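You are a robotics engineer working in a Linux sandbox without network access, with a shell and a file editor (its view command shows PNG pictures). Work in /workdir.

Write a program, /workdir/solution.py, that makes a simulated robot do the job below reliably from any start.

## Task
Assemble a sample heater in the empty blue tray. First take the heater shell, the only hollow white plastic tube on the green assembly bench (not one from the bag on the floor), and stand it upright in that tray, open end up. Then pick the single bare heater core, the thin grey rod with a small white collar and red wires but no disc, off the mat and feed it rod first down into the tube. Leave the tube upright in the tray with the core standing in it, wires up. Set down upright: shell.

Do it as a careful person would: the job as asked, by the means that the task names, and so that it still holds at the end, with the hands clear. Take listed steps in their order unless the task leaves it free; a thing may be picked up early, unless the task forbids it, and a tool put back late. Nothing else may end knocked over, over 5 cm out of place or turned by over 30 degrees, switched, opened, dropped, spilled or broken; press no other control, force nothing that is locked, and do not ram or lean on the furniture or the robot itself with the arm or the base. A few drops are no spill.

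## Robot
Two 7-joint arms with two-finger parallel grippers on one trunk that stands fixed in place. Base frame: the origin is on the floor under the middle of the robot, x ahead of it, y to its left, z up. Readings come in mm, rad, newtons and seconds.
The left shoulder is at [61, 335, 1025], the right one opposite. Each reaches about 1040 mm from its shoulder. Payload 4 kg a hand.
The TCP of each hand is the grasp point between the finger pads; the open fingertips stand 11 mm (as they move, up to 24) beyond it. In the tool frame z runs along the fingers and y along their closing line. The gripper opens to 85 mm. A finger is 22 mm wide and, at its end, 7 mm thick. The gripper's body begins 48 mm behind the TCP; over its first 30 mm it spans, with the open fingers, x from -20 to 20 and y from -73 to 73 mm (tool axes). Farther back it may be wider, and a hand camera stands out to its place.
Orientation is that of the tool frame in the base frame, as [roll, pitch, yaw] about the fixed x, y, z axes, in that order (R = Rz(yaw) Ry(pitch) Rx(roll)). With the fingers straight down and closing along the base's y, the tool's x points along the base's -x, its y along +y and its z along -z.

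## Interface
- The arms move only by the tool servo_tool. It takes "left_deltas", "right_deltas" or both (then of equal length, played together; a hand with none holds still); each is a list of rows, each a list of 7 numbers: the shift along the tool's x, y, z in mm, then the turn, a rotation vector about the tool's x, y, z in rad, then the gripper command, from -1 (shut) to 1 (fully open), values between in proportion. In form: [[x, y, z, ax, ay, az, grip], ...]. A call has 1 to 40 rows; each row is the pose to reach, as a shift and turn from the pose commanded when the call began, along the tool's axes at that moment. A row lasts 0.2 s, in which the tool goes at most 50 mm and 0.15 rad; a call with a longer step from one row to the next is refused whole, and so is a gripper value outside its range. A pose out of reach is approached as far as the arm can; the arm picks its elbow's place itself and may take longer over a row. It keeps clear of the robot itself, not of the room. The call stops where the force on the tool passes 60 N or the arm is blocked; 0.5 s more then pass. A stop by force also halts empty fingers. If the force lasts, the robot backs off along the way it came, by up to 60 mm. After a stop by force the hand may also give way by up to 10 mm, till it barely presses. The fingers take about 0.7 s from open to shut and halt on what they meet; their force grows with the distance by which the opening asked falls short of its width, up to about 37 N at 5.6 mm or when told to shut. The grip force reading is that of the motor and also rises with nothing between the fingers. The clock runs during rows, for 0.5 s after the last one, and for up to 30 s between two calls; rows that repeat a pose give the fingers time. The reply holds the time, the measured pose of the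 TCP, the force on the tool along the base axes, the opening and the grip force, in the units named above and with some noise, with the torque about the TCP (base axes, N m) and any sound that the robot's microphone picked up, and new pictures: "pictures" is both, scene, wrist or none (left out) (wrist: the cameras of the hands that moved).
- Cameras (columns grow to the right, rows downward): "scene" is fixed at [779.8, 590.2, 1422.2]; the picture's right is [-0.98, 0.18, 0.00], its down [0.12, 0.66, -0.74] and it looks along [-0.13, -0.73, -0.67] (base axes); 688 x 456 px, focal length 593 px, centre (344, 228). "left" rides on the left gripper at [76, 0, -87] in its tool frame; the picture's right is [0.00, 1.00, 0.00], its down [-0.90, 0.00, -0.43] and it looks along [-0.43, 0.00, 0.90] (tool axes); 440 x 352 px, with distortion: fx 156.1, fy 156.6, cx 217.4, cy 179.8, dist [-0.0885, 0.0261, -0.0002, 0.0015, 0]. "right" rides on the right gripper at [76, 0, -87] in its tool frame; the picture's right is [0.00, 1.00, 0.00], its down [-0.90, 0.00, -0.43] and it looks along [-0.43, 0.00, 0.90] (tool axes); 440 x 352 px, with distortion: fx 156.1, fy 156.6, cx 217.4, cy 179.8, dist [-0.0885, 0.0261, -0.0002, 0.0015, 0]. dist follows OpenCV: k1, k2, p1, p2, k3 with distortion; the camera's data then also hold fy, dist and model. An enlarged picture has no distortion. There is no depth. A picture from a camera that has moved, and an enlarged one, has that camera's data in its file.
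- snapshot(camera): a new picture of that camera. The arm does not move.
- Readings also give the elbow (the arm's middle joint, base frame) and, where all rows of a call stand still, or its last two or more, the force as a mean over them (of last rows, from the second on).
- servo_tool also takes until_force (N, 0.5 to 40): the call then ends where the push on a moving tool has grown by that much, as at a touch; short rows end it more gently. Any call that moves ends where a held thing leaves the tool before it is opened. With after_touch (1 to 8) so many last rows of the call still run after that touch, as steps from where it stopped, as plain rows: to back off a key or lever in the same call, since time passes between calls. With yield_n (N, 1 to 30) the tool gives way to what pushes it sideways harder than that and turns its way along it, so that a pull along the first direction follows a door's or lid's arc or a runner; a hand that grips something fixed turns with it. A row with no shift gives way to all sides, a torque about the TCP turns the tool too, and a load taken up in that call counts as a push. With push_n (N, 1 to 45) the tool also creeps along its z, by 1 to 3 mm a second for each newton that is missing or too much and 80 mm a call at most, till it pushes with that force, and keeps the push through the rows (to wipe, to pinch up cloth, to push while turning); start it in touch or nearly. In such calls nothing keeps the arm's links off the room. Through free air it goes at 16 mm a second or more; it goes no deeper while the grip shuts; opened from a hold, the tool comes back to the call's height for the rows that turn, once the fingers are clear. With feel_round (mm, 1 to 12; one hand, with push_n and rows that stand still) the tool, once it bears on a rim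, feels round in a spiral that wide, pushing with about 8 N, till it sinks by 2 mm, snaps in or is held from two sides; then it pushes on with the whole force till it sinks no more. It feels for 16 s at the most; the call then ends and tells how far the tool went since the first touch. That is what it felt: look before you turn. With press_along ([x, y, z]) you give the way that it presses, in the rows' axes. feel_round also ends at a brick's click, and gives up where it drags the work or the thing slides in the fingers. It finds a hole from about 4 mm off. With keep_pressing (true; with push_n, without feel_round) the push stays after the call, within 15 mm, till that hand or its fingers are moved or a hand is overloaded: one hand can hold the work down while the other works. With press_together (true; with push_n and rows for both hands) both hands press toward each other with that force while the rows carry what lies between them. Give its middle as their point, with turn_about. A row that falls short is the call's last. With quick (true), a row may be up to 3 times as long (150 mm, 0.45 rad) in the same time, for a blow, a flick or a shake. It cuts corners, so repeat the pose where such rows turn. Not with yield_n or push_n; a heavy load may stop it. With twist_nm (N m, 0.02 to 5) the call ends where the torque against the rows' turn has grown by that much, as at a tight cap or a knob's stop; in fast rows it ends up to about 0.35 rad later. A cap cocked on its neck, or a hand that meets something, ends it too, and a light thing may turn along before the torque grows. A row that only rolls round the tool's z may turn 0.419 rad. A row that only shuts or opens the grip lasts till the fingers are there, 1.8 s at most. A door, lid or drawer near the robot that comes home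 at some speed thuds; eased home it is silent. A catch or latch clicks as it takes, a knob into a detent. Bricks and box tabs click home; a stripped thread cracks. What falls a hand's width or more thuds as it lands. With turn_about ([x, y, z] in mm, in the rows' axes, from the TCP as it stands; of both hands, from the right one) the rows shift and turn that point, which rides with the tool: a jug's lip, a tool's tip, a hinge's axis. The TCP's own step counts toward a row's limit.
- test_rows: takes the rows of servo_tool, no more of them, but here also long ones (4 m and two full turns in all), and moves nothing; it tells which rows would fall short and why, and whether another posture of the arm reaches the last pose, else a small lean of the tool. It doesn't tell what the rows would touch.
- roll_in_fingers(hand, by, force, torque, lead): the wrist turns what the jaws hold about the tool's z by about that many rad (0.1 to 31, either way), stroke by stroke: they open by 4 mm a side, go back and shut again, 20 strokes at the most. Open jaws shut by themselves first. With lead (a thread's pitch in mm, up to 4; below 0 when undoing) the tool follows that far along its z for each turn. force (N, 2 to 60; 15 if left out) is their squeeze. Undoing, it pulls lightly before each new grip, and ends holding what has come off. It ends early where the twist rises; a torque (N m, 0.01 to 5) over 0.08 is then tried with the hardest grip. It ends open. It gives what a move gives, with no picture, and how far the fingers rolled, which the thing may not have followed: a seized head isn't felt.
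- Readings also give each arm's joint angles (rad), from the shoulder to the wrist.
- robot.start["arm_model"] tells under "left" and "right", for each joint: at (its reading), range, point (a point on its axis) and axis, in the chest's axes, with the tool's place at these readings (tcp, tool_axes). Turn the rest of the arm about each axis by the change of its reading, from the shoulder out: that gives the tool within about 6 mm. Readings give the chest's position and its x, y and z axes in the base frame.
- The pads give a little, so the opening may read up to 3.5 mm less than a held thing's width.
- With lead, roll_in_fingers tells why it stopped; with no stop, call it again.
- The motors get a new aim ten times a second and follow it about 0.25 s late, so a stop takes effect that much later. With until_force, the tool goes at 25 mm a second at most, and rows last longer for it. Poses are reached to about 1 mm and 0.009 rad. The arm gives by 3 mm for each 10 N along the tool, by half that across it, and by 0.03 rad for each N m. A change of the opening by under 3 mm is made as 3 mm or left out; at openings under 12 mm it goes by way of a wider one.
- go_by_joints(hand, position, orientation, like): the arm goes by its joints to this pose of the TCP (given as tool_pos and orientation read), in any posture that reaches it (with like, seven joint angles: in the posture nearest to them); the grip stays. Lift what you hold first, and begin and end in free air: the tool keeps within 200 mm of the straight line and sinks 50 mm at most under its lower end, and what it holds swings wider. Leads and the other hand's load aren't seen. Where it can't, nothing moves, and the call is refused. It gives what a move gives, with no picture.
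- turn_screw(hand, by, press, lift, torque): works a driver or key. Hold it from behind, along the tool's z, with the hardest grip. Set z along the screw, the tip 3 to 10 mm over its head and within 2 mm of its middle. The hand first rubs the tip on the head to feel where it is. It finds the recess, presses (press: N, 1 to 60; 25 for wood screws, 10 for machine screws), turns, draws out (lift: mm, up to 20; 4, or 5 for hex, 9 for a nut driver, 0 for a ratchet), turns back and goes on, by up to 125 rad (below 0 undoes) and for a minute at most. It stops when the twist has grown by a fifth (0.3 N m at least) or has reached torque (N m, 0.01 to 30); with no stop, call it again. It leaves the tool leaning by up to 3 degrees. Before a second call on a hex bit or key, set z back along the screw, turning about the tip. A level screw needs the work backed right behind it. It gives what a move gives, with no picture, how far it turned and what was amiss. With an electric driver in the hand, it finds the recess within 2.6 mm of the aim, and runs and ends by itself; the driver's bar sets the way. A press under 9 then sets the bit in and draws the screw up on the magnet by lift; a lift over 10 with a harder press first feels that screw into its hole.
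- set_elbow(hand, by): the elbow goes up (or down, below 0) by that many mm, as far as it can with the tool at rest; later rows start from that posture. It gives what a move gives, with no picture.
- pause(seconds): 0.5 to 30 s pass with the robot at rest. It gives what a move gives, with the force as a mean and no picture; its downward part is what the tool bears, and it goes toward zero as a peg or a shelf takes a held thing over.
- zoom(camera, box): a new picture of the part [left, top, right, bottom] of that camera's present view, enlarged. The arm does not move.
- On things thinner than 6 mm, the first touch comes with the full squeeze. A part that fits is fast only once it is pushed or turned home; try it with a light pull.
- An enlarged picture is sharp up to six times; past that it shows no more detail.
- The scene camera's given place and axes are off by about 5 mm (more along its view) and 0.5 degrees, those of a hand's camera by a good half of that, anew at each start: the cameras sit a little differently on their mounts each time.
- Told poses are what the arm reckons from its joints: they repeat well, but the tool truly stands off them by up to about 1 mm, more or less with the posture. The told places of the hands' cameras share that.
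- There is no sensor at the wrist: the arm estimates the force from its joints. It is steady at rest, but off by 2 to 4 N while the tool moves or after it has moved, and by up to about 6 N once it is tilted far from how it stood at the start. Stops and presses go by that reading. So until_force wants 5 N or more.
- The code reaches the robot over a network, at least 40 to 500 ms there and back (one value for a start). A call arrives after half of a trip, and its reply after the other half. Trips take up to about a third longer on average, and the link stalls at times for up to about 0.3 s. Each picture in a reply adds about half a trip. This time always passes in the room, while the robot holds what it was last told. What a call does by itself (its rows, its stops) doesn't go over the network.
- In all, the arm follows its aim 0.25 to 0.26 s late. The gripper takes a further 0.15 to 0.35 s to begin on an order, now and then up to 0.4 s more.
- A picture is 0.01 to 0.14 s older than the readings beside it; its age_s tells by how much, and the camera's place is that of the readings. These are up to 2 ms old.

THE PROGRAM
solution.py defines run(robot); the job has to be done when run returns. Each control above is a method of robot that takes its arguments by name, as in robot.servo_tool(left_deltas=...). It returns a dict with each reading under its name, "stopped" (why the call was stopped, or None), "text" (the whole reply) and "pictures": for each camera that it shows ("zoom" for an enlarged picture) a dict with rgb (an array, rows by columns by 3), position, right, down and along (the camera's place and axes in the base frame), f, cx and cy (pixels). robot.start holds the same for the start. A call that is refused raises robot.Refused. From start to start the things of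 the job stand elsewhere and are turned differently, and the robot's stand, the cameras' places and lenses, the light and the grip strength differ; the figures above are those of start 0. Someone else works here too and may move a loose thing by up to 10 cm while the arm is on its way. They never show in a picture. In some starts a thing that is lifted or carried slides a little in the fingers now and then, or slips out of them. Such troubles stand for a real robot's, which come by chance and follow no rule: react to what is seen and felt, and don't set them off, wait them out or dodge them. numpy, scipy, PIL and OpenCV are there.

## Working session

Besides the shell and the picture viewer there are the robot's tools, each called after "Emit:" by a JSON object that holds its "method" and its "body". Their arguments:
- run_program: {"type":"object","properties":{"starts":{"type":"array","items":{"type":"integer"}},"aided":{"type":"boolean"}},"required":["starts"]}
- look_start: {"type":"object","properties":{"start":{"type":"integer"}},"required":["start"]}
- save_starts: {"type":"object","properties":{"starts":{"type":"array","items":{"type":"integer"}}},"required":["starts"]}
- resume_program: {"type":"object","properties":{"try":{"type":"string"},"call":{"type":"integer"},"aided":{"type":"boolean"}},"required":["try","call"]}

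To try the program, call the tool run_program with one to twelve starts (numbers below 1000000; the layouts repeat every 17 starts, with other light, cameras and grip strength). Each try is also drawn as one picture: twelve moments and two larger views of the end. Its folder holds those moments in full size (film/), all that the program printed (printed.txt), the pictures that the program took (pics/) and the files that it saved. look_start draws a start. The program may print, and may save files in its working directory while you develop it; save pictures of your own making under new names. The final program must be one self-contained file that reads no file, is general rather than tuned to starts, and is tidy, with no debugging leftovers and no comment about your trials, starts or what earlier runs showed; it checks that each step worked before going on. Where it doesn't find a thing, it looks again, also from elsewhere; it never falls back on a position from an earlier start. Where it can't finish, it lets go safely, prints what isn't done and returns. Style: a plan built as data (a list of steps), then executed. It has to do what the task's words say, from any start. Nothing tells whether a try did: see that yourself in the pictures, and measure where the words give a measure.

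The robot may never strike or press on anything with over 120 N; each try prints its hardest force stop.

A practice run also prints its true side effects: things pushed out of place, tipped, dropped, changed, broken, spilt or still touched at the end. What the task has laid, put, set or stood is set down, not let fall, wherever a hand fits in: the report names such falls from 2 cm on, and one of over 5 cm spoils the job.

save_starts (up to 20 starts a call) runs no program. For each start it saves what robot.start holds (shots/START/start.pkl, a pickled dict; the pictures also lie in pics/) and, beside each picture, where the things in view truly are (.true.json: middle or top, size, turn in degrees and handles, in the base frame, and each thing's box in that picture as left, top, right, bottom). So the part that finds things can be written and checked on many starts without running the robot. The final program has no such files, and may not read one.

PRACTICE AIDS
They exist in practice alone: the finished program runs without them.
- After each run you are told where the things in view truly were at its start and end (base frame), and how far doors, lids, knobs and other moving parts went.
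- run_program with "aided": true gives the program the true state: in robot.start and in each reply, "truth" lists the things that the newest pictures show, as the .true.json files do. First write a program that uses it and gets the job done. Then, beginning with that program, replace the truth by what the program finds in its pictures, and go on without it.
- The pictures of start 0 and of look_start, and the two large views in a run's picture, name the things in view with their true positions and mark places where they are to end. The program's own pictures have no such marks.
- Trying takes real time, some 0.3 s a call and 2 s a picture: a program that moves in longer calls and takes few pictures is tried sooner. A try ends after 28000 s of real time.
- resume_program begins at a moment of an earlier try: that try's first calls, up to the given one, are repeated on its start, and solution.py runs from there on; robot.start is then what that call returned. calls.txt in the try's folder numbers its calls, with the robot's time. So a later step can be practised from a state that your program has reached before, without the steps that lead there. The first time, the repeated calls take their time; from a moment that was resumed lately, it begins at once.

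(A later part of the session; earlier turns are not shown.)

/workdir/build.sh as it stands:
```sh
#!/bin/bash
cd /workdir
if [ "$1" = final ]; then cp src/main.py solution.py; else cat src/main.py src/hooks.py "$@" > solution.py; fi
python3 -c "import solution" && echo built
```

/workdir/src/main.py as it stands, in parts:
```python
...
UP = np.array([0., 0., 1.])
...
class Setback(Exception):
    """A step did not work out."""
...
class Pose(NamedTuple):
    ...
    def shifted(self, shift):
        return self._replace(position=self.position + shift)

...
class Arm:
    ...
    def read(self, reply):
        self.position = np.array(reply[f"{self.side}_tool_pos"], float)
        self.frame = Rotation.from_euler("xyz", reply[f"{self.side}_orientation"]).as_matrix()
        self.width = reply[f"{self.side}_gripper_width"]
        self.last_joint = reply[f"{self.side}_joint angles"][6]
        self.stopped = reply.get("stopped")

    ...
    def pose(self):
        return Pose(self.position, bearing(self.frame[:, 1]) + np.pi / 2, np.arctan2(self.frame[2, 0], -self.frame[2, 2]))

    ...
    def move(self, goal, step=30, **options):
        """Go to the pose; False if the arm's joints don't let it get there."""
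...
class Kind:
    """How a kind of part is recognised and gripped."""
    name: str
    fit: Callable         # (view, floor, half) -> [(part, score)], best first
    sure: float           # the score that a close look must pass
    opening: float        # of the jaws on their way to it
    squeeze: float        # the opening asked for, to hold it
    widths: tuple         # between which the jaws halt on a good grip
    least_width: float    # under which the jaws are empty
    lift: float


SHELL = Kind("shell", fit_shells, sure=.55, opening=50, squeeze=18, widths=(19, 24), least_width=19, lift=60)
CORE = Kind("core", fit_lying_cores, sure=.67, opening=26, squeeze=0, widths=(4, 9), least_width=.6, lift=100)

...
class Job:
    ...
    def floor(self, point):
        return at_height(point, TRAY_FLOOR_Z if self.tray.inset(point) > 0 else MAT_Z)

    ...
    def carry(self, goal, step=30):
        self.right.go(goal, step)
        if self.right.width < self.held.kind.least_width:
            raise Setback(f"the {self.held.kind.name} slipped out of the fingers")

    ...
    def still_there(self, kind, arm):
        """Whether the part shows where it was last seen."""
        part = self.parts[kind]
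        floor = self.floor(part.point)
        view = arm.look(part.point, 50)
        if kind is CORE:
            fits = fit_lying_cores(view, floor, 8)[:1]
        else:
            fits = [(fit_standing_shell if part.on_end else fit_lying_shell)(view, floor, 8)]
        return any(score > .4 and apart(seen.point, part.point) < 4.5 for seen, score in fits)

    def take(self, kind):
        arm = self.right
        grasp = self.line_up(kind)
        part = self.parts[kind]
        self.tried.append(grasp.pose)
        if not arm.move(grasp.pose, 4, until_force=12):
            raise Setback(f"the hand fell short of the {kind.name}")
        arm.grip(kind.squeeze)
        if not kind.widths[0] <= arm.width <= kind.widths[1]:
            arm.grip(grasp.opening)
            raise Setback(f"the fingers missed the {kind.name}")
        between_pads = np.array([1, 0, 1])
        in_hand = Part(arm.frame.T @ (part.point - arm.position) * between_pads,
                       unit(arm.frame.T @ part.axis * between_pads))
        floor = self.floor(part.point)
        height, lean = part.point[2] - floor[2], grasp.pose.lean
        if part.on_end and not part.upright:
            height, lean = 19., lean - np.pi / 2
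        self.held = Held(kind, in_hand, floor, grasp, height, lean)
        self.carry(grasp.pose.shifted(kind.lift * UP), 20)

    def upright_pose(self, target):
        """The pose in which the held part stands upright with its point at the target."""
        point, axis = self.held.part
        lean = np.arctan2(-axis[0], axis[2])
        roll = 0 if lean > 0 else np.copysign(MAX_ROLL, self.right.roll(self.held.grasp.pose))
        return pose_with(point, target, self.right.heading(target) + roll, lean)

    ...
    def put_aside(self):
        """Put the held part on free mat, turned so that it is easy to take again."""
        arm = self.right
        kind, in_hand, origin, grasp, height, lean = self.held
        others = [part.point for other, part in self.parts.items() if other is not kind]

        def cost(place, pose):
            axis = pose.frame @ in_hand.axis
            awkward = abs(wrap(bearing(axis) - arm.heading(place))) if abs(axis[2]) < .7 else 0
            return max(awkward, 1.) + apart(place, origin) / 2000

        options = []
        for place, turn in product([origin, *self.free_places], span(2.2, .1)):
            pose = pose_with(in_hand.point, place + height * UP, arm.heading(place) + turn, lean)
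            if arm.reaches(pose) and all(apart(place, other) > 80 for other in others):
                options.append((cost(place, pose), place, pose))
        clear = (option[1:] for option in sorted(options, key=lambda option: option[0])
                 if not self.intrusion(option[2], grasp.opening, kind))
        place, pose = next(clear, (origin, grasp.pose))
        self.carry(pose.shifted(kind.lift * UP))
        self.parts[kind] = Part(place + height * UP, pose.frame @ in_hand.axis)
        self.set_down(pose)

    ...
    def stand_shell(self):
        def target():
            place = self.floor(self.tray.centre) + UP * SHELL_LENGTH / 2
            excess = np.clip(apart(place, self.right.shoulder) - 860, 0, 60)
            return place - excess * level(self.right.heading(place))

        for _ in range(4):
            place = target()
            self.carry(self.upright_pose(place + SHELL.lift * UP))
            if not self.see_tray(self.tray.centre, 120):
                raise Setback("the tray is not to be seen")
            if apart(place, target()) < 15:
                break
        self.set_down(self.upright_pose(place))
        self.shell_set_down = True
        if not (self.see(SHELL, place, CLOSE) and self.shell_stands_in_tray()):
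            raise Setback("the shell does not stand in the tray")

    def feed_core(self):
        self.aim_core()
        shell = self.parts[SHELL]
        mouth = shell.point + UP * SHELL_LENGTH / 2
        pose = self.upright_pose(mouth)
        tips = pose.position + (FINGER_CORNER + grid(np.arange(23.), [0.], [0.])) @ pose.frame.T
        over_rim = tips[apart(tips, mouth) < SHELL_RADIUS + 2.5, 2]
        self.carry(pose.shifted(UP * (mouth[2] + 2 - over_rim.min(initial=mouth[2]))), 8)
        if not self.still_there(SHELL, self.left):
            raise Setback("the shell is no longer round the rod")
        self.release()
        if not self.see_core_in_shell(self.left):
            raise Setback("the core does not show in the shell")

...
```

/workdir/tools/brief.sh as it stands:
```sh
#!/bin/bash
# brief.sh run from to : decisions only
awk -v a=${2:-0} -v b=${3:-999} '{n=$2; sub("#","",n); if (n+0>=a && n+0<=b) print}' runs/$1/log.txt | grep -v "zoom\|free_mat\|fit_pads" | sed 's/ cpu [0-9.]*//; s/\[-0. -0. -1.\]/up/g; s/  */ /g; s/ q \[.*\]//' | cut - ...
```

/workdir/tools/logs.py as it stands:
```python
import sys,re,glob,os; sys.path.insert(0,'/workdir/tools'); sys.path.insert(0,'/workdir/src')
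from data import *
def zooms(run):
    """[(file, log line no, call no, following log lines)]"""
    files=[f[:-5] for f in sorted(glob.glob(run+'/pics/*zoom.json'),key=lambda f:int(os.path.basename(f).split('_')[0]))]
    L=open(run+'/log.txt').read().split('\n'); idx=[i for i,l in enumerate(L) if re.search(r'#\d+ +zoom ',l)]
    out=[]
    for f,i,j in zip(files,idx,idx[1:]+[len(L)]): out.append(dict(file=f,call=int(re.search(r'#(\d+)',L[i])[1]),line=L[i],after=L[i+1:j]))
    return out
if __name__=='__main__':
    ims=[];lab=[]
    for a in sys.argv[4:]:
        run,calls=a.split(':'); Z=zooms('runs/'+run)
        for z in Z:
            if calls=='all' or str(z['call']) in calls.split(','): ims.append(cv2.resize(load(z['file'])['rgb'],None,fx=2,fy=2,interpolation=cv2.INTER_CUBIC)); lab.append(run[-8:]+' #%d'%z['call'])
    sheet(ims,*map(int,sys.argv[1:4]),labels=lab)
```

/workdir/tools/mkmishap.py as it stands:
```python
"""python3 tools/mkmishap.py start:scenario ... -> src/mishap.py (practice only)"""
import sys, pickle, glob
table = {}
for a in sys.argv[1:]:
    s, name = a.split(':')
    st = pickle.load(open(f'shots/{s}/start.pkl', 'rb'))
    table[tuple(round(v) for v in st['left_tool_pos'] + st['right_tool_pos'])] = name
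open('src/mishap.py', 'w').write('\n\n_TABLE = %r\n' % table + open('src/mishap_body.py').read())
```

```bash
cd /workdir && sed -i 's/grep -v "zoom/grep -v "hole_contrast\\|zoom/' tools/brief.sh; W=125 tools/brief.sh 016_start4 18 60 | grep -v "fit_lying\|fit_box\|servo"; grep zoom runs/016_start4/log.txt | grep -o "#[0-9]*\|'shell': [^)]*)" | paste -sd' ' | sed 's/#/\n#/g' | grep shell | uniq -f1; echo; W=160 tools/brief.sh 016_start2 49 60 | grep "fit_up\|still\|fit_stand"; echo; W=160 tools/brief.sh 016_start3 44 56| grep -v fit_lying; for s in 0 1 4 5 6; do grep -B2 "still_there ( shell left" runs/016_start$s/log.txt | grep fit_standing | cut -c1-130; done; python3 tools/logs.py 3 450 360 016_start2:$(grep -o "#[0-9]*   zoom" runs/016_start2/log.txt | tr -dc '0-9\n' | tail -6 | sed -n '1p;2p;6p' | paste -sd,)
```

```text
 32.9 #18 fit_standing_shell (view [ 916.1 -214.08 750. ] 8) -> (P([ 915.7 -214.1 775. ] up) 0.78)
 32.9 #18 still_there ( shell right) -> True
 38.9 #21 > STAND THE SHELL UPRIGHT IN THE TRAY ()
 45.1 #24 STAGED DROP
 46.1 #25 > let_go ()
 47.8 #26 > BRING BOTH HANDS TO WHERE THEY SEE THE BENCH ()
 48.8 #27 go_by left 0 [540.1, 359.7, 999.8] F [0.3, 0.2, -0.3] w 85.1 
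 51.8 #29 go_by right 0 [570.1, -150.5, 950.1] F [2.4, 0.0, 1.0] w 18.2 
 53.3 #31 > FIND THE EMPTY BLUE TRAY ()
 53.3 #34 > FIND THE SHELL ( shell)
 53.3 #35 fit_standing_shell (view [820. -90. 750.] 100.00) -> (P([886. -6.8 775. ] up) 0.15)
 53.3 #36 fit_standing_shell (view [820. 110. 750.] 100.00) -> (P([718.6 84.9 775. ] up) 0.14)
 53.3 #37 fit_standing_shell (view [722.12 109.81 753. ] 20.00) -> (P([706.4 100.8 778. ] up) 0.21)
 53.3 #37 > PICK THE SHELL UP ( shell)
 53.3 #37 > take ( shell)
 53.3 #37 choose_grasp ( shell P([721.1 106.7 763.2] [-0.85 -0.52 -0. ])) -> (pose([712.9 101.7 777.4] 32 55) 50.00 False)
 63.4 #40 fit_standing_shell (view [721.12 106.69 753. ] 20.00) -> (P([716.9 103.6 778. ] up) 0.40)
 63.4 #40 choose_grasp ( shell P([721.1 105.7 763.2] [-0.85 -0.53 -0. ])) -> (pose([713. 100.6 777.4] 32 55) 50.00 False)
 65.3 #42 still_there ( shell right) -> True
 71.3 #45 > put_aside ()
 77.1 #46 > set_down ( pose([ 642.4 -280.7 774.4] -104 55))
 82.2 #48 > release ()
 90.1 #53 > take ( shell)
 90.1 #53 choose_grasp ( shell P([ 640. -290. 760.2] [ 0.25 0.97 -0. ])) -> (pose([ 635.6 -307. 774.5] 76 55) 50.00 True)
 100.6 #57 fit_standing_shell (view [ 640. -290. 750.] 20.00) -> (P([ 639.4 -293.3 775. ] up) 0.51)
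 100.6 #57 choose_grasp ( shell P([ 641.5 -286. 760.2] [0.23 0.97 0. ])) -> (pose([ 637.4 -303.1 774.4] 77 55) 50.00 True)
 102.8 #59 still_there ( shell right) -> True
#4 'shell': ([915.0, -214.0, 775.0], 90.0, 0) 
#31 'shell': ([719.0, 105.0, 764.0], 122.0, 90) 
#57 'shell': ([641.0, -288.0, 760.0], -13.0, 90) 
#64 'shell': ([685.0, 81.0, 844.0], 63.0, 1) 
#65 'shell': ([685.0, 81.0, 843.0], 63.0, 1) 
#71 'shell': ([686.0, 82.0, 778.0], 63.0, 0) 
#105 'shell': ([686.0, 82.0, 778.0], 63.0, 0)

 95.0 #50 fit_standing_shell (view [684.12 94.1 753. ] 8) -> (P([686.1 92.2 778. ] up) 0.60)
 95.0 #50 still_there ( shell left) -> True
 100.8 #54 fit_standing_shell (view [684.12 94.1 753. ] 20.00) -> (P([686. 93.1 778. ] up) 0.72)
 100.8 #54 fit_upright_core (view P([686. 93.1 800. ] up) [-0.9 -0.43 0. ]) -> (P([683.7 92. 810.6] [-0.04 -0.02 -1. ]) 0.88)
 112.4 #59 fit_standing_shell (view [684.12 94.1 753. ] 20.00) -> (P([686.1 91.4 778. ] up) 0.82)
 112.4 #60 fit_standing_shell (view [686.12 91.4 753. ] 20.00) -> (P([686.1 91.5 778. ] up) 0.82)
 112.4 #60 fit_upright_core (view P([686.1 91.5 800. ] up) [ 0.91 -0.42 0. ]) -> (P([690.4 89.5 799.2] [-0.04 0.02 -1. ]) 0.91)

 71.6 #44 servo right 1 [690.9, 82.0, 883.6] F [-1.4, -0.7, 0.5] w 5.6 
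 71.6 #45 fit_standing_shell (view [713.2 93.01 753. ] 20) -> (P([713.2 93. 778. ] up) 0.69)
 71.6 #45 fit_upright_core (view P([713.5 92.4 868.8] [ 0. -0.01 -1. ]) [-0.91 -0.42 0. ]) -> (P([713.5 92.4 870. ] [ 0. -0.01 -1. ]) 0.81)
 71.6 #45 measure_core ( P([713.2 93. 778. ] up)) -> 0.96
 71.6 #45 STAGED MISS
 74.4 #46 servo right 9 [700.8, 63.2, 823.8] F [-1.8, 0.9, 7.2] w 5.6 
 75.2 #47 servo right 1 [700.7, 63.0, 823.6] F [-1.6, 0.4, 11.9] w 5.9 
 75.9 #48 servo right 1 [701.5, 62.1, 823.4] F [-1.8, -0.1, 16.8] w 5.9 
 77.8 #49 servo right 6 [699.9, 62.6, 915.0] F [-1.3, -0.3, 0.3] w 5.9 
 79.5 #50 go_by right 0 [666.5, 40.8, 930.5] F [-1.5, -0.4, 0.8] w 5.9 
 83.2 #51 servo right 15 [699.5, 62.7, 817.8] F [-0.8, -0.4, 0.2] w 5.6 
 83.2 #52 fit_standing_shell (view [713.2 93.01 753. ] 8) -> (P([719. 92.5 778. ] up) 0.69)
 83.2 #52 still_there ( shell left) -> False
 83.2 #52 > let_go ()
 84.7 #53 servo right 3 [699.2, 62.7, 868.7] F [-2.2, 0.0, -0.4] w 5.6 
 84.7 #53 > put_aside ()
 93.9 #54 servo right 37 [722.1, -119.3, 878.4] F [0.2, 0.5, -0.1] w 5.6 
 93.9 #54 > set_down ( pose([ 721.5 -119.3 778.5] -30 55))
 95.3 #55 servo right 4 [721.3, -118.8, 800.0] F [0.4, 0.6, -0.1] w 5.6 
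 99.0 #56 servo right 17 [721.1, -119.3, 775.7] F [0.0, 0.3, 1.1] w 5.6 stopped in row 16 (right hand): the force on the tool changed by as much as was asked; t
 99.0 #56 > release ()
 134.2 #73     fit_standing_shell (view [759.46 129.22 753.  ] 8) -> (P([759.6 131.  778. ] [-0. -0. -1.]) 0.50) cpu 0.0
 180.2 #92     fit_standing_shell (view [714.03 176.59 753.  ] 8) -> (P([714.3 176.4 778. ] [-0. -0. -1.]) 0.51) cpu 0.1
 166.2 #95     fit_standing_shell (view [687.6   83.41 753.  ] 8) -> (P([687.7  83.1 778. ] [-0. -0. -1.]) 0.51) cpu 0.0
 161.9 #92     fit_standing_shell (view [720.75 106.95 753.  ] 8) -> (P([720.4 107.7 778. ] [-0. -0. -1.]) 0.58) cpu 0.0
 106.9 #75     fit_standing_shell (view [738.14 163.02 753.  ] 8) -> (P([738.3 163.5 778. ] [-0. -0. -1.]) 0.55) cpu 0.0
```

View /tmp/m.png

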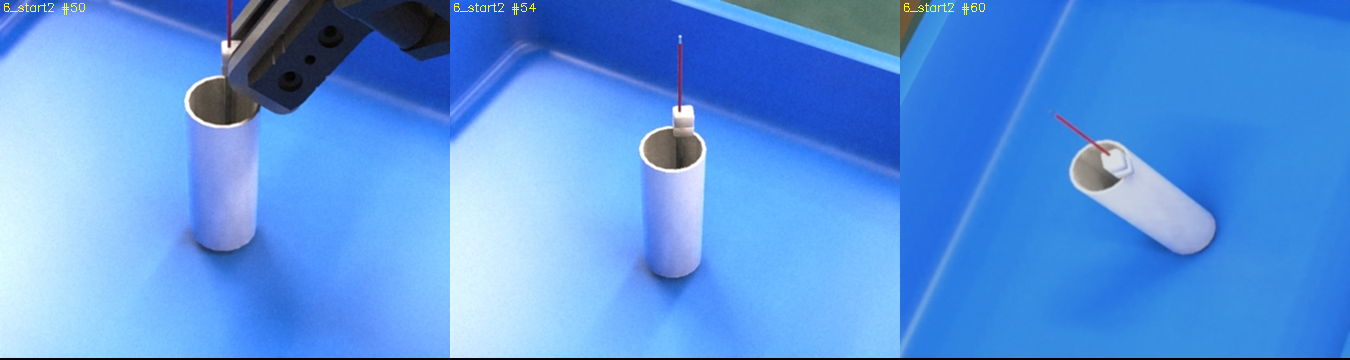

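```bash
cd /workdir && python3 - <<'EOF'
s=open('src/main.py').read()
def rep(old,new):
    global s
    assert s.count(old)==1,(s.count(old),old)
    s=s.replace(old,new)
rep("    lift: float\n","    carry_height: float   # of its point over the floor\n")
rep('''SHELL = Kind("shell", fit_shells, sure=.55, opening=50, squeeze=18, widths=(19, 24), least_width=19, lift=60)
CORE = Kind("core", fit_lying_cores, sure=.67, opening=26, squeeze=0, widths=(4, 9), least_width=.6, lift=100)''',
'''SHELL = Kind("shell", fit_shells, sure=.55, opening=50, squeeze=18, widths=(19, 24), least_width=19, carry_height=77)
CORE = Kind("core", fit_lying_cores, sure=.67, opening=26, squeeze=0, widths=(4, 9), least_width=.6, carry_height=103)''')
rep('''        height, lean = part.point[2] - floor[2], grasp.pose.lean
''','''        height, lean = part.point[2] - floor[2], grasp.pose.lean
        lifted = grasp.pose.shifted((kind.carry_height - height) * UP)
''')
rep("self.carry(grasp.pose.shifted(kind.lift * UP), 20)","self.carry(lifted, 20)")
rep("self.carry(pose.shifted(kind.lift * UP))","self.carry(pose.shifted((kind.carry_height - height) * UP))")
rep("self.carry(self.upright_pose(place + SHELL.lift * UP))","self.carry(self.upright_pose(place + 44 * UP))")
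rep("return any(score > .4 and apart","return any(score > .6 * kind.sure and apart")
rep('''        self.carry(pose.shifted(UP * (mouth[2] + 2 - over_rim.min(initial=mouth[2]))), 8)
        if not self.still_there(SHELL, self.left):
            raise Setback("the shell is no longer round the rod")
''','''        lowest = pose.shifted(UP * (mouth[2] + 2 - over_rim.min(initial=mouth[2])))
        if not (self.right.move(lowest, 5, until_force=10) and self.still_there(SHELL, self.left)):
            raise Setback("the rod did not go into the shell")
''')
open('src/main.py','w').write(s)
m=open('src/mishap_body.py').read()
m=m.replace("kind.lift * UP","60 * UP")
open('src/mishap_body.py','w').write(m)
EOF
python3 tools/mkmishap.py 8:tilt=-0.5+flip 9:tilt=0.5+flip 4:shell_drop=1 3:miss=22 10:shell_drop=0.1,0.5+flip 11:shell_drop=0.55 && ./build.sh src/mishap.py
```

```text
built
```

Emit:
{"method": "run_program", "body": {"starts": [8,9,4,3,10,11], "aided": true}}

```text
start 8: the program ran to its end; ended at 199 s after 106 calls; force stops 0; side effects: none; picture: runs/017_start8/film.png
truly, at the start (base frame, mm): plastic shell middle [915.0, -195.0, 775.0], turned 126.0 degrees; spare tray middle [729.0, 84.0, 768.0], turned 67.0 degrees; wired heater core middle [720.0, -188.0, 753.0], turned 0.0 degrees; first shell bore top [915.0, -195.0, 752.0], turned 126.0 degrees
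truly, at the end (base frame, mm): plastic shell middle [731.0, 80.0, 778.0], turned 150.0 degrees; spare tray middle [729.0, 84.0, 768.0], turned 67.0 degrees; wired heater core middle [728.0, 76.0, 792.0], turned 141.0 degrees; first shell bore top [731.0, 80.0, 755.0], turned 150.0 degrees
truly, parts that move: middle right small parts cabinet drawer slides from 0 (shut) to 125 (open) mm: 0 at the start, 0 to 0 on the way, 0 at the end; bottom second small parts cabinet drawer slides from 0 (shut) to 125 (open) mm: 0 at the start, 0 to 0 on the way, 0 at the end
staged: ['tilt=-0.5', 'flip']
Could not stand the shell upright in the tray: the shell does not stand in the tray.
Done: the shell stands in the tray with the core in it.

start 9: the program ran to its end; ended at 138 s after 94 calls; force stops 0; side effects: none; picture: runs/017_start9/film.png
truly, at the start (base frame, mm): plastic shell middle [901.0, -124.0, 775.0], turned -63.0 degrees; spare tray middle [760.0, 130.0, 768.0], turned -90.0 degrees; wired heater core middle [720.0, -138.0, 753.0], turned 0.0 degrees; first shell bore top [901.0, -124.0, 752.0], turned -63.0 degrees
truly, at the end (base frame, mm): plastic shell middle [731.0, 110.0, 778.0], turned 168.0 degrees; spare tray middle [730.0, 111.0, 768.0], turned -91.0 degrees; wired heater core middle [726.0, 109.0, 792.0], turned -175.0 degrees; first shell bore top [731.0, 110.0, 755.0], turned 168.0 degrees
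truly, parts that move: bottom right small parts cabinet drawer slides from 0 (shut) to 125 (open) mm: 0 at the start, 0 to 0 on the way, 0 at the end; bottom second small parts cabinet drawer slides from 0 (shut) to 125 (open) mm: 0 at the start, 0 to 0 on the way, 0 at the end; bottom left small parts cabinet drawer slides from 0 (shut) to 125 (open) mm: 0 at the start, 0 to 0 on the way, 0 at the end
staged: ['tilt=0.5', 'flip']
Could not stand the shell upright in the tray: the shell does not stand in the tray.
Done: the shell stands in the tray with the core in it.

start 4: the program ran to its end; ended at 186 s after 108 calls; force stops 0; side effects: plastic shell was let fall 4 cm into its place; picture: runs/017_start4/film.png
truly, at the start (base frame, mm): plastic shell middle [915.0, -214.0, 775.0], turned 90.0 degrees; spare tray middle [685.0, 82.0, 768.0], turned 170.0 degrees; wired heater core middle [670.0, -188.0, 753.0], turned 0.0 degrees; first shell bore top [915.0, -214.0, 752.0], turned 90.0 degrees; crumpled empty polythene bag middle [688.0, -627.0, 768.0]; finished heater unit middle [897.0, -384.0, 757.0], turned 0.0 degrees
truly, at the end (base frame, mm): plastic shell middle [685.0, 80.0, 778.0], turned -147.0 degrees; spare tray middle [685.0, 82.0, 768.0], turned 170.0 degrees; wired heater core middle [689.0, 78.0, 792.0], turned 163.0 degrees; first shell bore top [685.0, 80.0, 755.0], turned -147.0 degrees; sleeve tub lid middle [950.0, -51.0, 798.0], turned -90.0 degrees; sleeve tub middle [950.0, -51.0, 775.0], turned -90.0 degrees; finished heater unit middle [897.0, -384.0, 757.0], turned 0.0 degrees
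truly, parts that move: middle right small parts cabinet drawer slides from 0 (shut) to 125 (open) mm: 0 at the start, 0 to 0 on the way, 0 at the end; bottom right small parts cabinet drawer slides from 0 (shut) to 125 (open) mm: 0 at the start, 0 to 0 on the way, 0 at the end; middle third small parts cabinet drawer slides from 0 (shut) to 125 (open) mm: 0 at the start, 0 to 0 on the way, 0 at the end; bottom third small parts cabinet drawer slides from 0 (shut) to 125 (open) mm: 0 at the start, 0 to 0 on the way, 0 at the end
staged: ['shell_drop=1']
Could not stand the shell upright in the tray: the shell slipped out of the fingers.
Done: the shell stands in the tray with the core in it.

start 3: the program ran to its end; ended at 155 s after 99 calls; force stops 0; side effects: none; picture: runs/017_start3/film.png
truly, at the start (base frame, mm): plastic shell middle [925.0, -128.0, 775.0], turned 159.0 degrees; spare tray middle [716.0, 95.0, 768.0], turned -12.0 degrees; wired heater core middle [720.0, -138.0, 753.0], turned 0.0 degrees; first shell bore top [925.0, -128.0, 752.0], turned 159.0 degrees
truly, at the end (base frame, mm): plastic shell middle [715.0, 80.0, 778.0], turned -174.0 degrees; spare tray middle [716.0, 95.0, 768.0], turned -12.0 degrees; wired heater core middle [712.0, 76.0, 792.0], turned 150.0 degrees; first shell bore top [715.0, 80.0, 755.0], turned -174.0 degrees
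truly, parts that move: middle second small parts cabinet drawer slides from 0 (shut) to 125 (open) mm: 0 at the start, 0 to 0 on the way, 0 at the end; bottom left small parts cabinet drawer slides from 0 (shut) to 125 (open) mm: 0 at the start, 0 to 0 on the way, 0 at the end; middle left small parts cabinet drawer slides from 0 (shut) to 125 (open) mm: 0 at the start, 0 to 0 on the way, 0 at the end; top left small parts cabinet drawer slides from 0 (shut) to 125 (open) mm: 0 at the start, 0 to 0 on the way, 0 at the end
staged: ['miss=22']
Could not feed the core into the shell: the rod did not go into the shell.
Done: the shell stands in the tray with the core in it.

start 10: the program ran to its end; ended at 117 s after 80 calls; force stops 0; side effects: none; picture: runs/017_start10/film.png
truly, at the start (base frame, mm): plastic shell middle [879.0, -184.0, 775.0], turned 169.0 degrees; spare tray middle [810.0, 80.0, 768.0], turned -90.0 degrees; wired heater core middle [770.0, -188.0, 753.0], turned 0.0 degrees; first shell bore top [879.0, -184.0, 752.0], turned 169.0 degrees; crumpled empty polythene bag middle [788.0, -627.0, 768.0]
truly, at the end (base frame, mm): plastic shell middle [811.0, 73.0, 778.0], turned -179.0 degrees; spare tray middle [810.0, 80.0, 768.0], turned -90.0 degrees; wired heater core middle [806.0, 70.0, 792.0], turned 119.0 degrees; first shell bore top [811.0, 73.0, 755.0], turned -179.0 degrees
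truly, parts that move: middle right small parts cabinet drawer slides from 0 (shut) to 125 (open) mm: 0 at the start, 0 to 0 on the way, 0 at the end; bottom third small parts cabinet drawer slides from 0 (shut) to 125 (open) mm: 0 at the start, 0 to 0 on the way, 0 at the end
staged: ['shell_drop=0.1,0.5', 'flip']
Could not stand the shell upright in the tray: the shell slipped out of the fingers.
Done: the shell stands in the tray with the core in it.

start 11: the program ran to its end; ended at 1537 s after 1135 calls; force stops 0; side effects: plastic shell was let fall 5 cm into its place; picture: runs/017_start11/film.png
truly, at the start (base frame, mm): plastic shell middle [861.0, -185.0, 775.0], turned -141.0 degrees; spare tray middle [657.0, 63.0, 768.0], turned -17.0 degrees; wired heater core middle [670.0, -188.0, 753.0], turned 0.0 degrees; first shell bore top [861.0, -185.0, 752.0], turned -141.0 degrees; crumpled empty polythene bag middle [688.0, -627.0, 768.0]
truly, at the end (base frame, mm): plastic shell middle [749.0, -50.0, 775.0], turned -122.0 degrees; spare tray middle [657.0, 63.0, 768.0], turned -17.0 degrees; wired heater core middle [670.0, -188.0, 753.0], turned 0.0 degrees; first shell bore top [749.0, -50.0, 752.0], turned -122.0 degrees; finished heater unit middle [897.0, -384.0, 757.0], turned 0.0 degrees; sleeve tub lid middle [950.0, -51.0, 798.0], turned -90.0 degrees; sleeve tub middle [950.0, -51.0, 775.0], turned -90.0 degrees; finished heater unit middle [938.0, -382.0, 757.0], turned 4.0 degrees; finished heater unit middle [981.0, -380.0, 757.0], turned -3.0 degrees
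truly, parts that move: middle right small parts cabinet drawer slides from 0 (shut) to 125 (open) mm: 0 at the start, 0 to 0 on the way, 0 at the end; bottom right small parts cabinet drawer slides from 0 (shut) to 125 (open) mm: 0 at the start, 0 to 0 on the way, 0 at the end; bottom third small parts cabinet drawer slides from 0 (shut) to 125 (open) mm: 0 at the start, 0 to 0 on the way, 0 at the end; top right small parts cabinet drawer slides from 0 (shut) to 125 (open) mm: 0 at the start, 0 to 0 on the way, 0 at the end; middle second small parts cabinet drawer slides from 0 (shut) to 125 (open) mm: 0 at the start, 0 to 0 on the way, 0 at the end; bottom second small parts cabinet drawer slides from 0 (shut) to 125 (open) mm: 0 at the start, 0 to 0 on the way, 0 at the end
staged: ['shell_drop=0.55']
Could not stand the shell upright in the tray: the shell slipped out of the fingers.
Could not pick the shell up: the hand could not line up with the shell.
Could not pick the shell up: the hand could not line up with the shell.
Could not pick the shell up: the hand could not line up with the shell.
Could not pick the shell up: the hand could not line up with the shell.
Could not pick the shell up: the hand could not line up with the shell.
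Could not pick the shell up: the hand could not line up with the shell.
Could not pick the shell up: the hand could not line up with the shell.
Not done: pick the shell up; stand the shell upright in the tray; find the bare core; pick the core up; feed the core into the shell; take the hands clear and check the heater.
```

```bash
cd /workdir; W=150 tools/brief.sh 017_start11 30 52 | grep -v "fit_box\|> BRING\|> FIND\|go_by"; echo; grep "zoom" runs/017_start9/log.txt | grep -o "#[0-9]*\|' tray': [^)]*)" | paste -sd' ' | sed 's/#/\n#/g' | grep tray | uniq -f1; W=150 tools/brief.sh 017_start9 18 58 | grep "choose\|STAGED\|servo\|> take\|> set_down\|> put"
```

```text
 45.4 #31 fit_standing_shell (view [820. -90. 750.] 100.00) -> (P([747. -50.1 775. ] up) 0.55)
 45.4 #31 fit_lying_shell (view [820. -90. 750.] 100.00) -> (P([919.2 -71.6 760.2] [-0.02 1. 0. ]) 0.38)
 45.4 #32 fit_standing_shell (view [746.97 -50.1 750. ] 20.00) -> (P([747. -50.1 775. ] up) 0.52)
 45.4 #32 fit_lying_shell (view [746.97 -50.1 750. ] 20.00) -> (P([752.9 -30.6 760.2] [-0.45 0.89 0. ]) 0.30)
 45.4 #33 fit_standing_shell (view [919.17 -71.61 750. ] 20.00) -> (P([915.1 -88.8 775. ] up) 0.11)
 45.4 #33 fit_lying_shell (view [919.17 -71.61 750. ] 20.00) -> (P([919.2 -69.6 760.2] [-0.03 1. 0. ]) 0.39)
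 45.4 #34 fit_standing_shell (view [820. 110. 750.] 100.00) -> (P([790.4 133.2 775. ] up) 0.10)
 45.4 #34 fit_lying_shell (view [820. 110. 750.] 100.00) -> (P([903.5 18.7 760.2] [-0.39 0.92 0. ]) 0.28)
 45.4 #35 fit_standing_shell (view [1020. -90. 750.] 100.00) -> (P([1120.9 -134.8 775. ] up) 0.20)
 45.4 #35 fit_lying_shell (view [1020. -90. 750.] 100.00) -> (P([1038.8 -67.6 760.2] [-0.04 1. 0. ]) 0.31)
 45.4 #36 fit_standing_shell (view [620. -90. 750.] 100.00) -> (P([ 542.6 -181.4 775. ] up) 0.28)
 45.4 #36 fit_lying_shell (view [620. -90. 750.] 100.00) -> (P([ 524.3 -105. 760.3] [-1. 0.02 -0. ]) 0.31)
 45.4 #37 fit_standing_shell (view [ 820. -290. 750.] 100.00) -> (P([ 908.4 -369. 775. ] up) 0.15)
 45.4 #37 fit_lying_shell (view [ 820. -290. 750.] 100.00) -> (P([ 914.7 -369.8 760.3] [ 0.69 -0.72 -0. ]) 0.23)
 45.4 #38 fit_standing_shell (view [1020. 110. 750.] 100.00) -> (P([1119.6 58.8 775. ] up) 0.18)
 45.4 #38 fit_lying_shell (view [1020. 110. 750.] 100.00) -> (P([1019.1 8.8 760.3] [1. 0.01 0. ]) 0.23)
 45.4 #39 fit_standing_shell (view [620. 110. 753.] 100.00) -> (P([561.6 149.7 778. ] up) 0.22)
 45.4 #39 fit_lying_shell (view [620. 110. 753.] 100.00) -> (P([552. 151.2 763.2] [0.35 0.94 0. ]) 0.26)
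 45.4 #40 fit_standing_shell (view [1020. -290. 750.] 100.00) -> (P([1115.9 -233.2 775. ] up) 0.19)
 45.4 #40 fit_lying_shell (view [1020. -290. 750.] 100.00) -> (P([1033.3 -362. 760.2] [ 0.63 -0.78 -0. ]) 0.26)
 45.4 #41 fit_standing_shell (view [ 620. -290. 750.] 100.00) -> (P([ 542. -391.4 775. ] up) 0.22)
 45.4 #41 fit_lying_shell (view [ 620. -290. 750.] 100.00) -> (P([ 589. -235.6 760.2] [-0.93 -0.37 -0. ]) 0.20)
 62.6 #42 servo right 8 [724.0, -123.8, 899.7] F [0.7, 1.7, -1.1] w 49.6 
 62.6 #43 fit_standing_shell (view [ 780.89 -265.31 750. ] 80.00) -> (P([ 853.9 -334.6 775. ] up) 0.06)
 62.6 #43 fit_lying_shell (view [ 780.89 -265.31 750. ] 80.00) -> (P([ 718.9 -203.5 760.2] [ 0.99 -0.16 -0. ]) 0.33)
 62.6 #44 fit_standing_shell (view [ 780.89 -105.31 750. ] 80.00) -> (P([700.7 -75.6 775. ] up) 0.24)
 62.6 #44 fit_lying_shell (view [ 780.89 -105.31 750. ] 80.00) -> (P([746.1 -93.5 760.2] [ 0.87 -0.49 -0. ]) 0.32)
 62.6 #45 fit_standing_shell (view [ 940.89 -265.31 750. ] 80.00) -> (P([ 902.9 -346.4 775. ] up) 0.13)
 62.6 #45 fit_lying_shell (view [ 940.89 -265.31 750. ] 80.00) -> (P([ 990.9 -341.7 760.2] [ 0.03 -1. -0. ]) 0.18)
 62.6 #46 fit_standing_shell (view [ 940.89 -105.31 750. ] 80.00) -> (P([990.9 -86.8 775. ] up) 0.19)
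 62.6 #46 fit_lying_shell (view [ 940.89 -105.31 750. ] 80.00) -> (P([948.9 -71.6 760.2] [-0.01 1. 0. ]) 0.33)
 70.3 #47 servo right 10 [754.0, -290.1, 899.3] F [-0.7, 1.8, -1.4] w 49.6 
 70.3 #48 fit_standing_shell (view [ 780.89 -265.31 750. ] 80.00) -> (P([ 839.5 -323.6 775. ] up) 0.06)
 70.3 #48 fit_lying_shell (view [ 780.89 -265.31 750. ] 80.00) -> (P([ 824.9 -323.3 760.2] [0.52 0.85 0. ]) 0.31)
 70.3 #49 fit_standing_shell (view [ 780.89 -105.31 750. ] 80.00) -> (P([747.1 -49.4 775. ] up) 0.90)
 70.3 #49 fit_lying_shell (view [ 780.89 -105.31 750. ] 80.00) -> (P([746.8 -33.6 760.2] [-0.01 1. 0. ]) 0.60)
 70.3 #50 fit_standing_shell (view [747.14 -49.36 750. ] 20.00) -> (P([747.2 -49.4 775. ] up) 0.91)
 70.3 #50 fit_lying_shell (view [747.14 -49.36 750. ] 20.00) -> (P([747. -33.7 760.3] [-0.01 1. 0. ]) 0.59)
 70.3 #50 > PICK THE SHELL UP ( shell)
 70.3 #50 > take ( shell)
 70.3 #50 choose_grasp ( shell P([747.2 -49.4 775. ] up)) -> (pose([749.6 -50.2 796.1] -20 29) 50 True)
 76.5 #51 servo right 13 [723.2, -40.0, 869.1] F [0.1, 0.6, -1.9] w 49.9 
 76.5 #52 fit_standing_shell (view [747.21 -49.36 750. ] 20.00) -> (P([751.8 -31.1 775. ] up) 0.10)
 76.5 #52 fit_lying_shell (view [747.21 -49.36 750. ] 20.00) -> (P([757.3 -52.5 760.2] [ 0.96 -0.3 -0. ]) 0.25)

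#4 ' tray': ([760.0, 130.0, 768.0], -90.0, 0) 
#28 ' tray': ([730.0, 111.0, 768.0], -91.0, 0) 
#94 ' tray': ([730.0, 111.0, 768.0], -91.0, 0)
 33.2 #18 servo right 11 [753.8, 127.0, 839.5] F [1.2, -0.1, 1.7] w 20.5 
 33.2 #20 STAGED TILT
 33.2 #20 > set_down ( pose([747.2 122.2 790. ] 34 80))
 36.1 #21 servo right 5 [746.6, 122.5, 811.3] F [0.7, 1.9, 1.5] w 20.5 
 38.9 #22 servo right 17 [748.0, 122.0, 797.1] F [0.9, 0.8, 2.4] w 20.5 stopped in row 11 (right hand): the force on the tool changed by as much as wa
 40.4 #23 servo right 11 [747.6, 122.1, 796.5] F [2.9, 1.3, 3.3] w 20.5 stopped in row 5 (right hand): the force on the tool changed by as much as was
 41.6 #24 servo right 1 [747.3, 122.1, 797.7] F [1.0, 1.0, 4.6] w 34.7 
 42.7 #25 servo right 1 [747.3, 122.2, 797.7] F [0.5, 1.2, 3.7] w 50.8 
 44.3 #26 servo right 5 [697.2, 88.7, 826.1] F [1.3, 1.4, 0.9] w 50.8 
 45.0 #27 servo right 1 [698.0, 89.5, 827.8] F [1.5, 0.8, 1.1] w 50.8 
 47.0 #29 servo right 5 [650.0, 57.0, 859.9] F [1.2, 1.6, 1.8] w 50.8 
 49.1 #31 servo right 4 [649.2, 56.6, 929.5] F [1.3, 1.0, 0.6] w 50.8 
 54.0 #33 servo right 1 [569.9, -150.4, 949.7] F [2.2, -1.0, 0.5] w 50.8 
 54.0 #46 > take ( shell)
 54.0 #46 choose_grasp ( shell P([704.7 99.8 763.3] [0.86 0.5 0. ])) -> (pose([691.8 92.2 778.8] 30 49) 50.00 True)
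 65.8 #47 servo right 10 [654.1, 69.3, 859.3] F [1.7, -0.1, 0.1] w 50.8 
 66.6 #48 servo right 1 [653.1, 69.5, 839.6] F [1.3, 0.3, 0.6] w 50.8 
 66.6 #49 choose_grasp ( shell P([705.7 98.8 763.2] [0.88 0.48 0. ])) -> (pose([692.6 91.6 778.8] 29 49) 50.00 True)
 68.1 #50 servo right 3 [692.8, 92.0, 803.4] F [1.3, 0.8, 1.5] w 50.8 
 70.3 #52 servo right 7 [691.8, 91.4, 778.6] F [1.5, 0.0, 1.4] w 50.8 
 72.3 #53 servo right 1 [691.5, 91.5, 778.5] F [1.3, -0.1, 1.4] w 21.2 
 73.6 #54 servo right 4 [692.7, 90.9, 846.0] F [2.0, -0.5, -0.3] w 21.2 
 79.9 #55 servo right 28 [721.0, 100.6, 838.1] F [1.4, 0.6, 0.8] w 21.2 
 79.9 #57 > set_down ( pose([720.7 99.9 794. ] -138 -41))
 82.1 #58 servo right 2 [721.0, 99.9, 815.5] F [0.8, 1.3, 0.5] w 21.2 
```

```bash
cd /workdir && python3 tools/logs.py 4 400 320 017_start11:32,50,52,53
```

```text
(no output)
```

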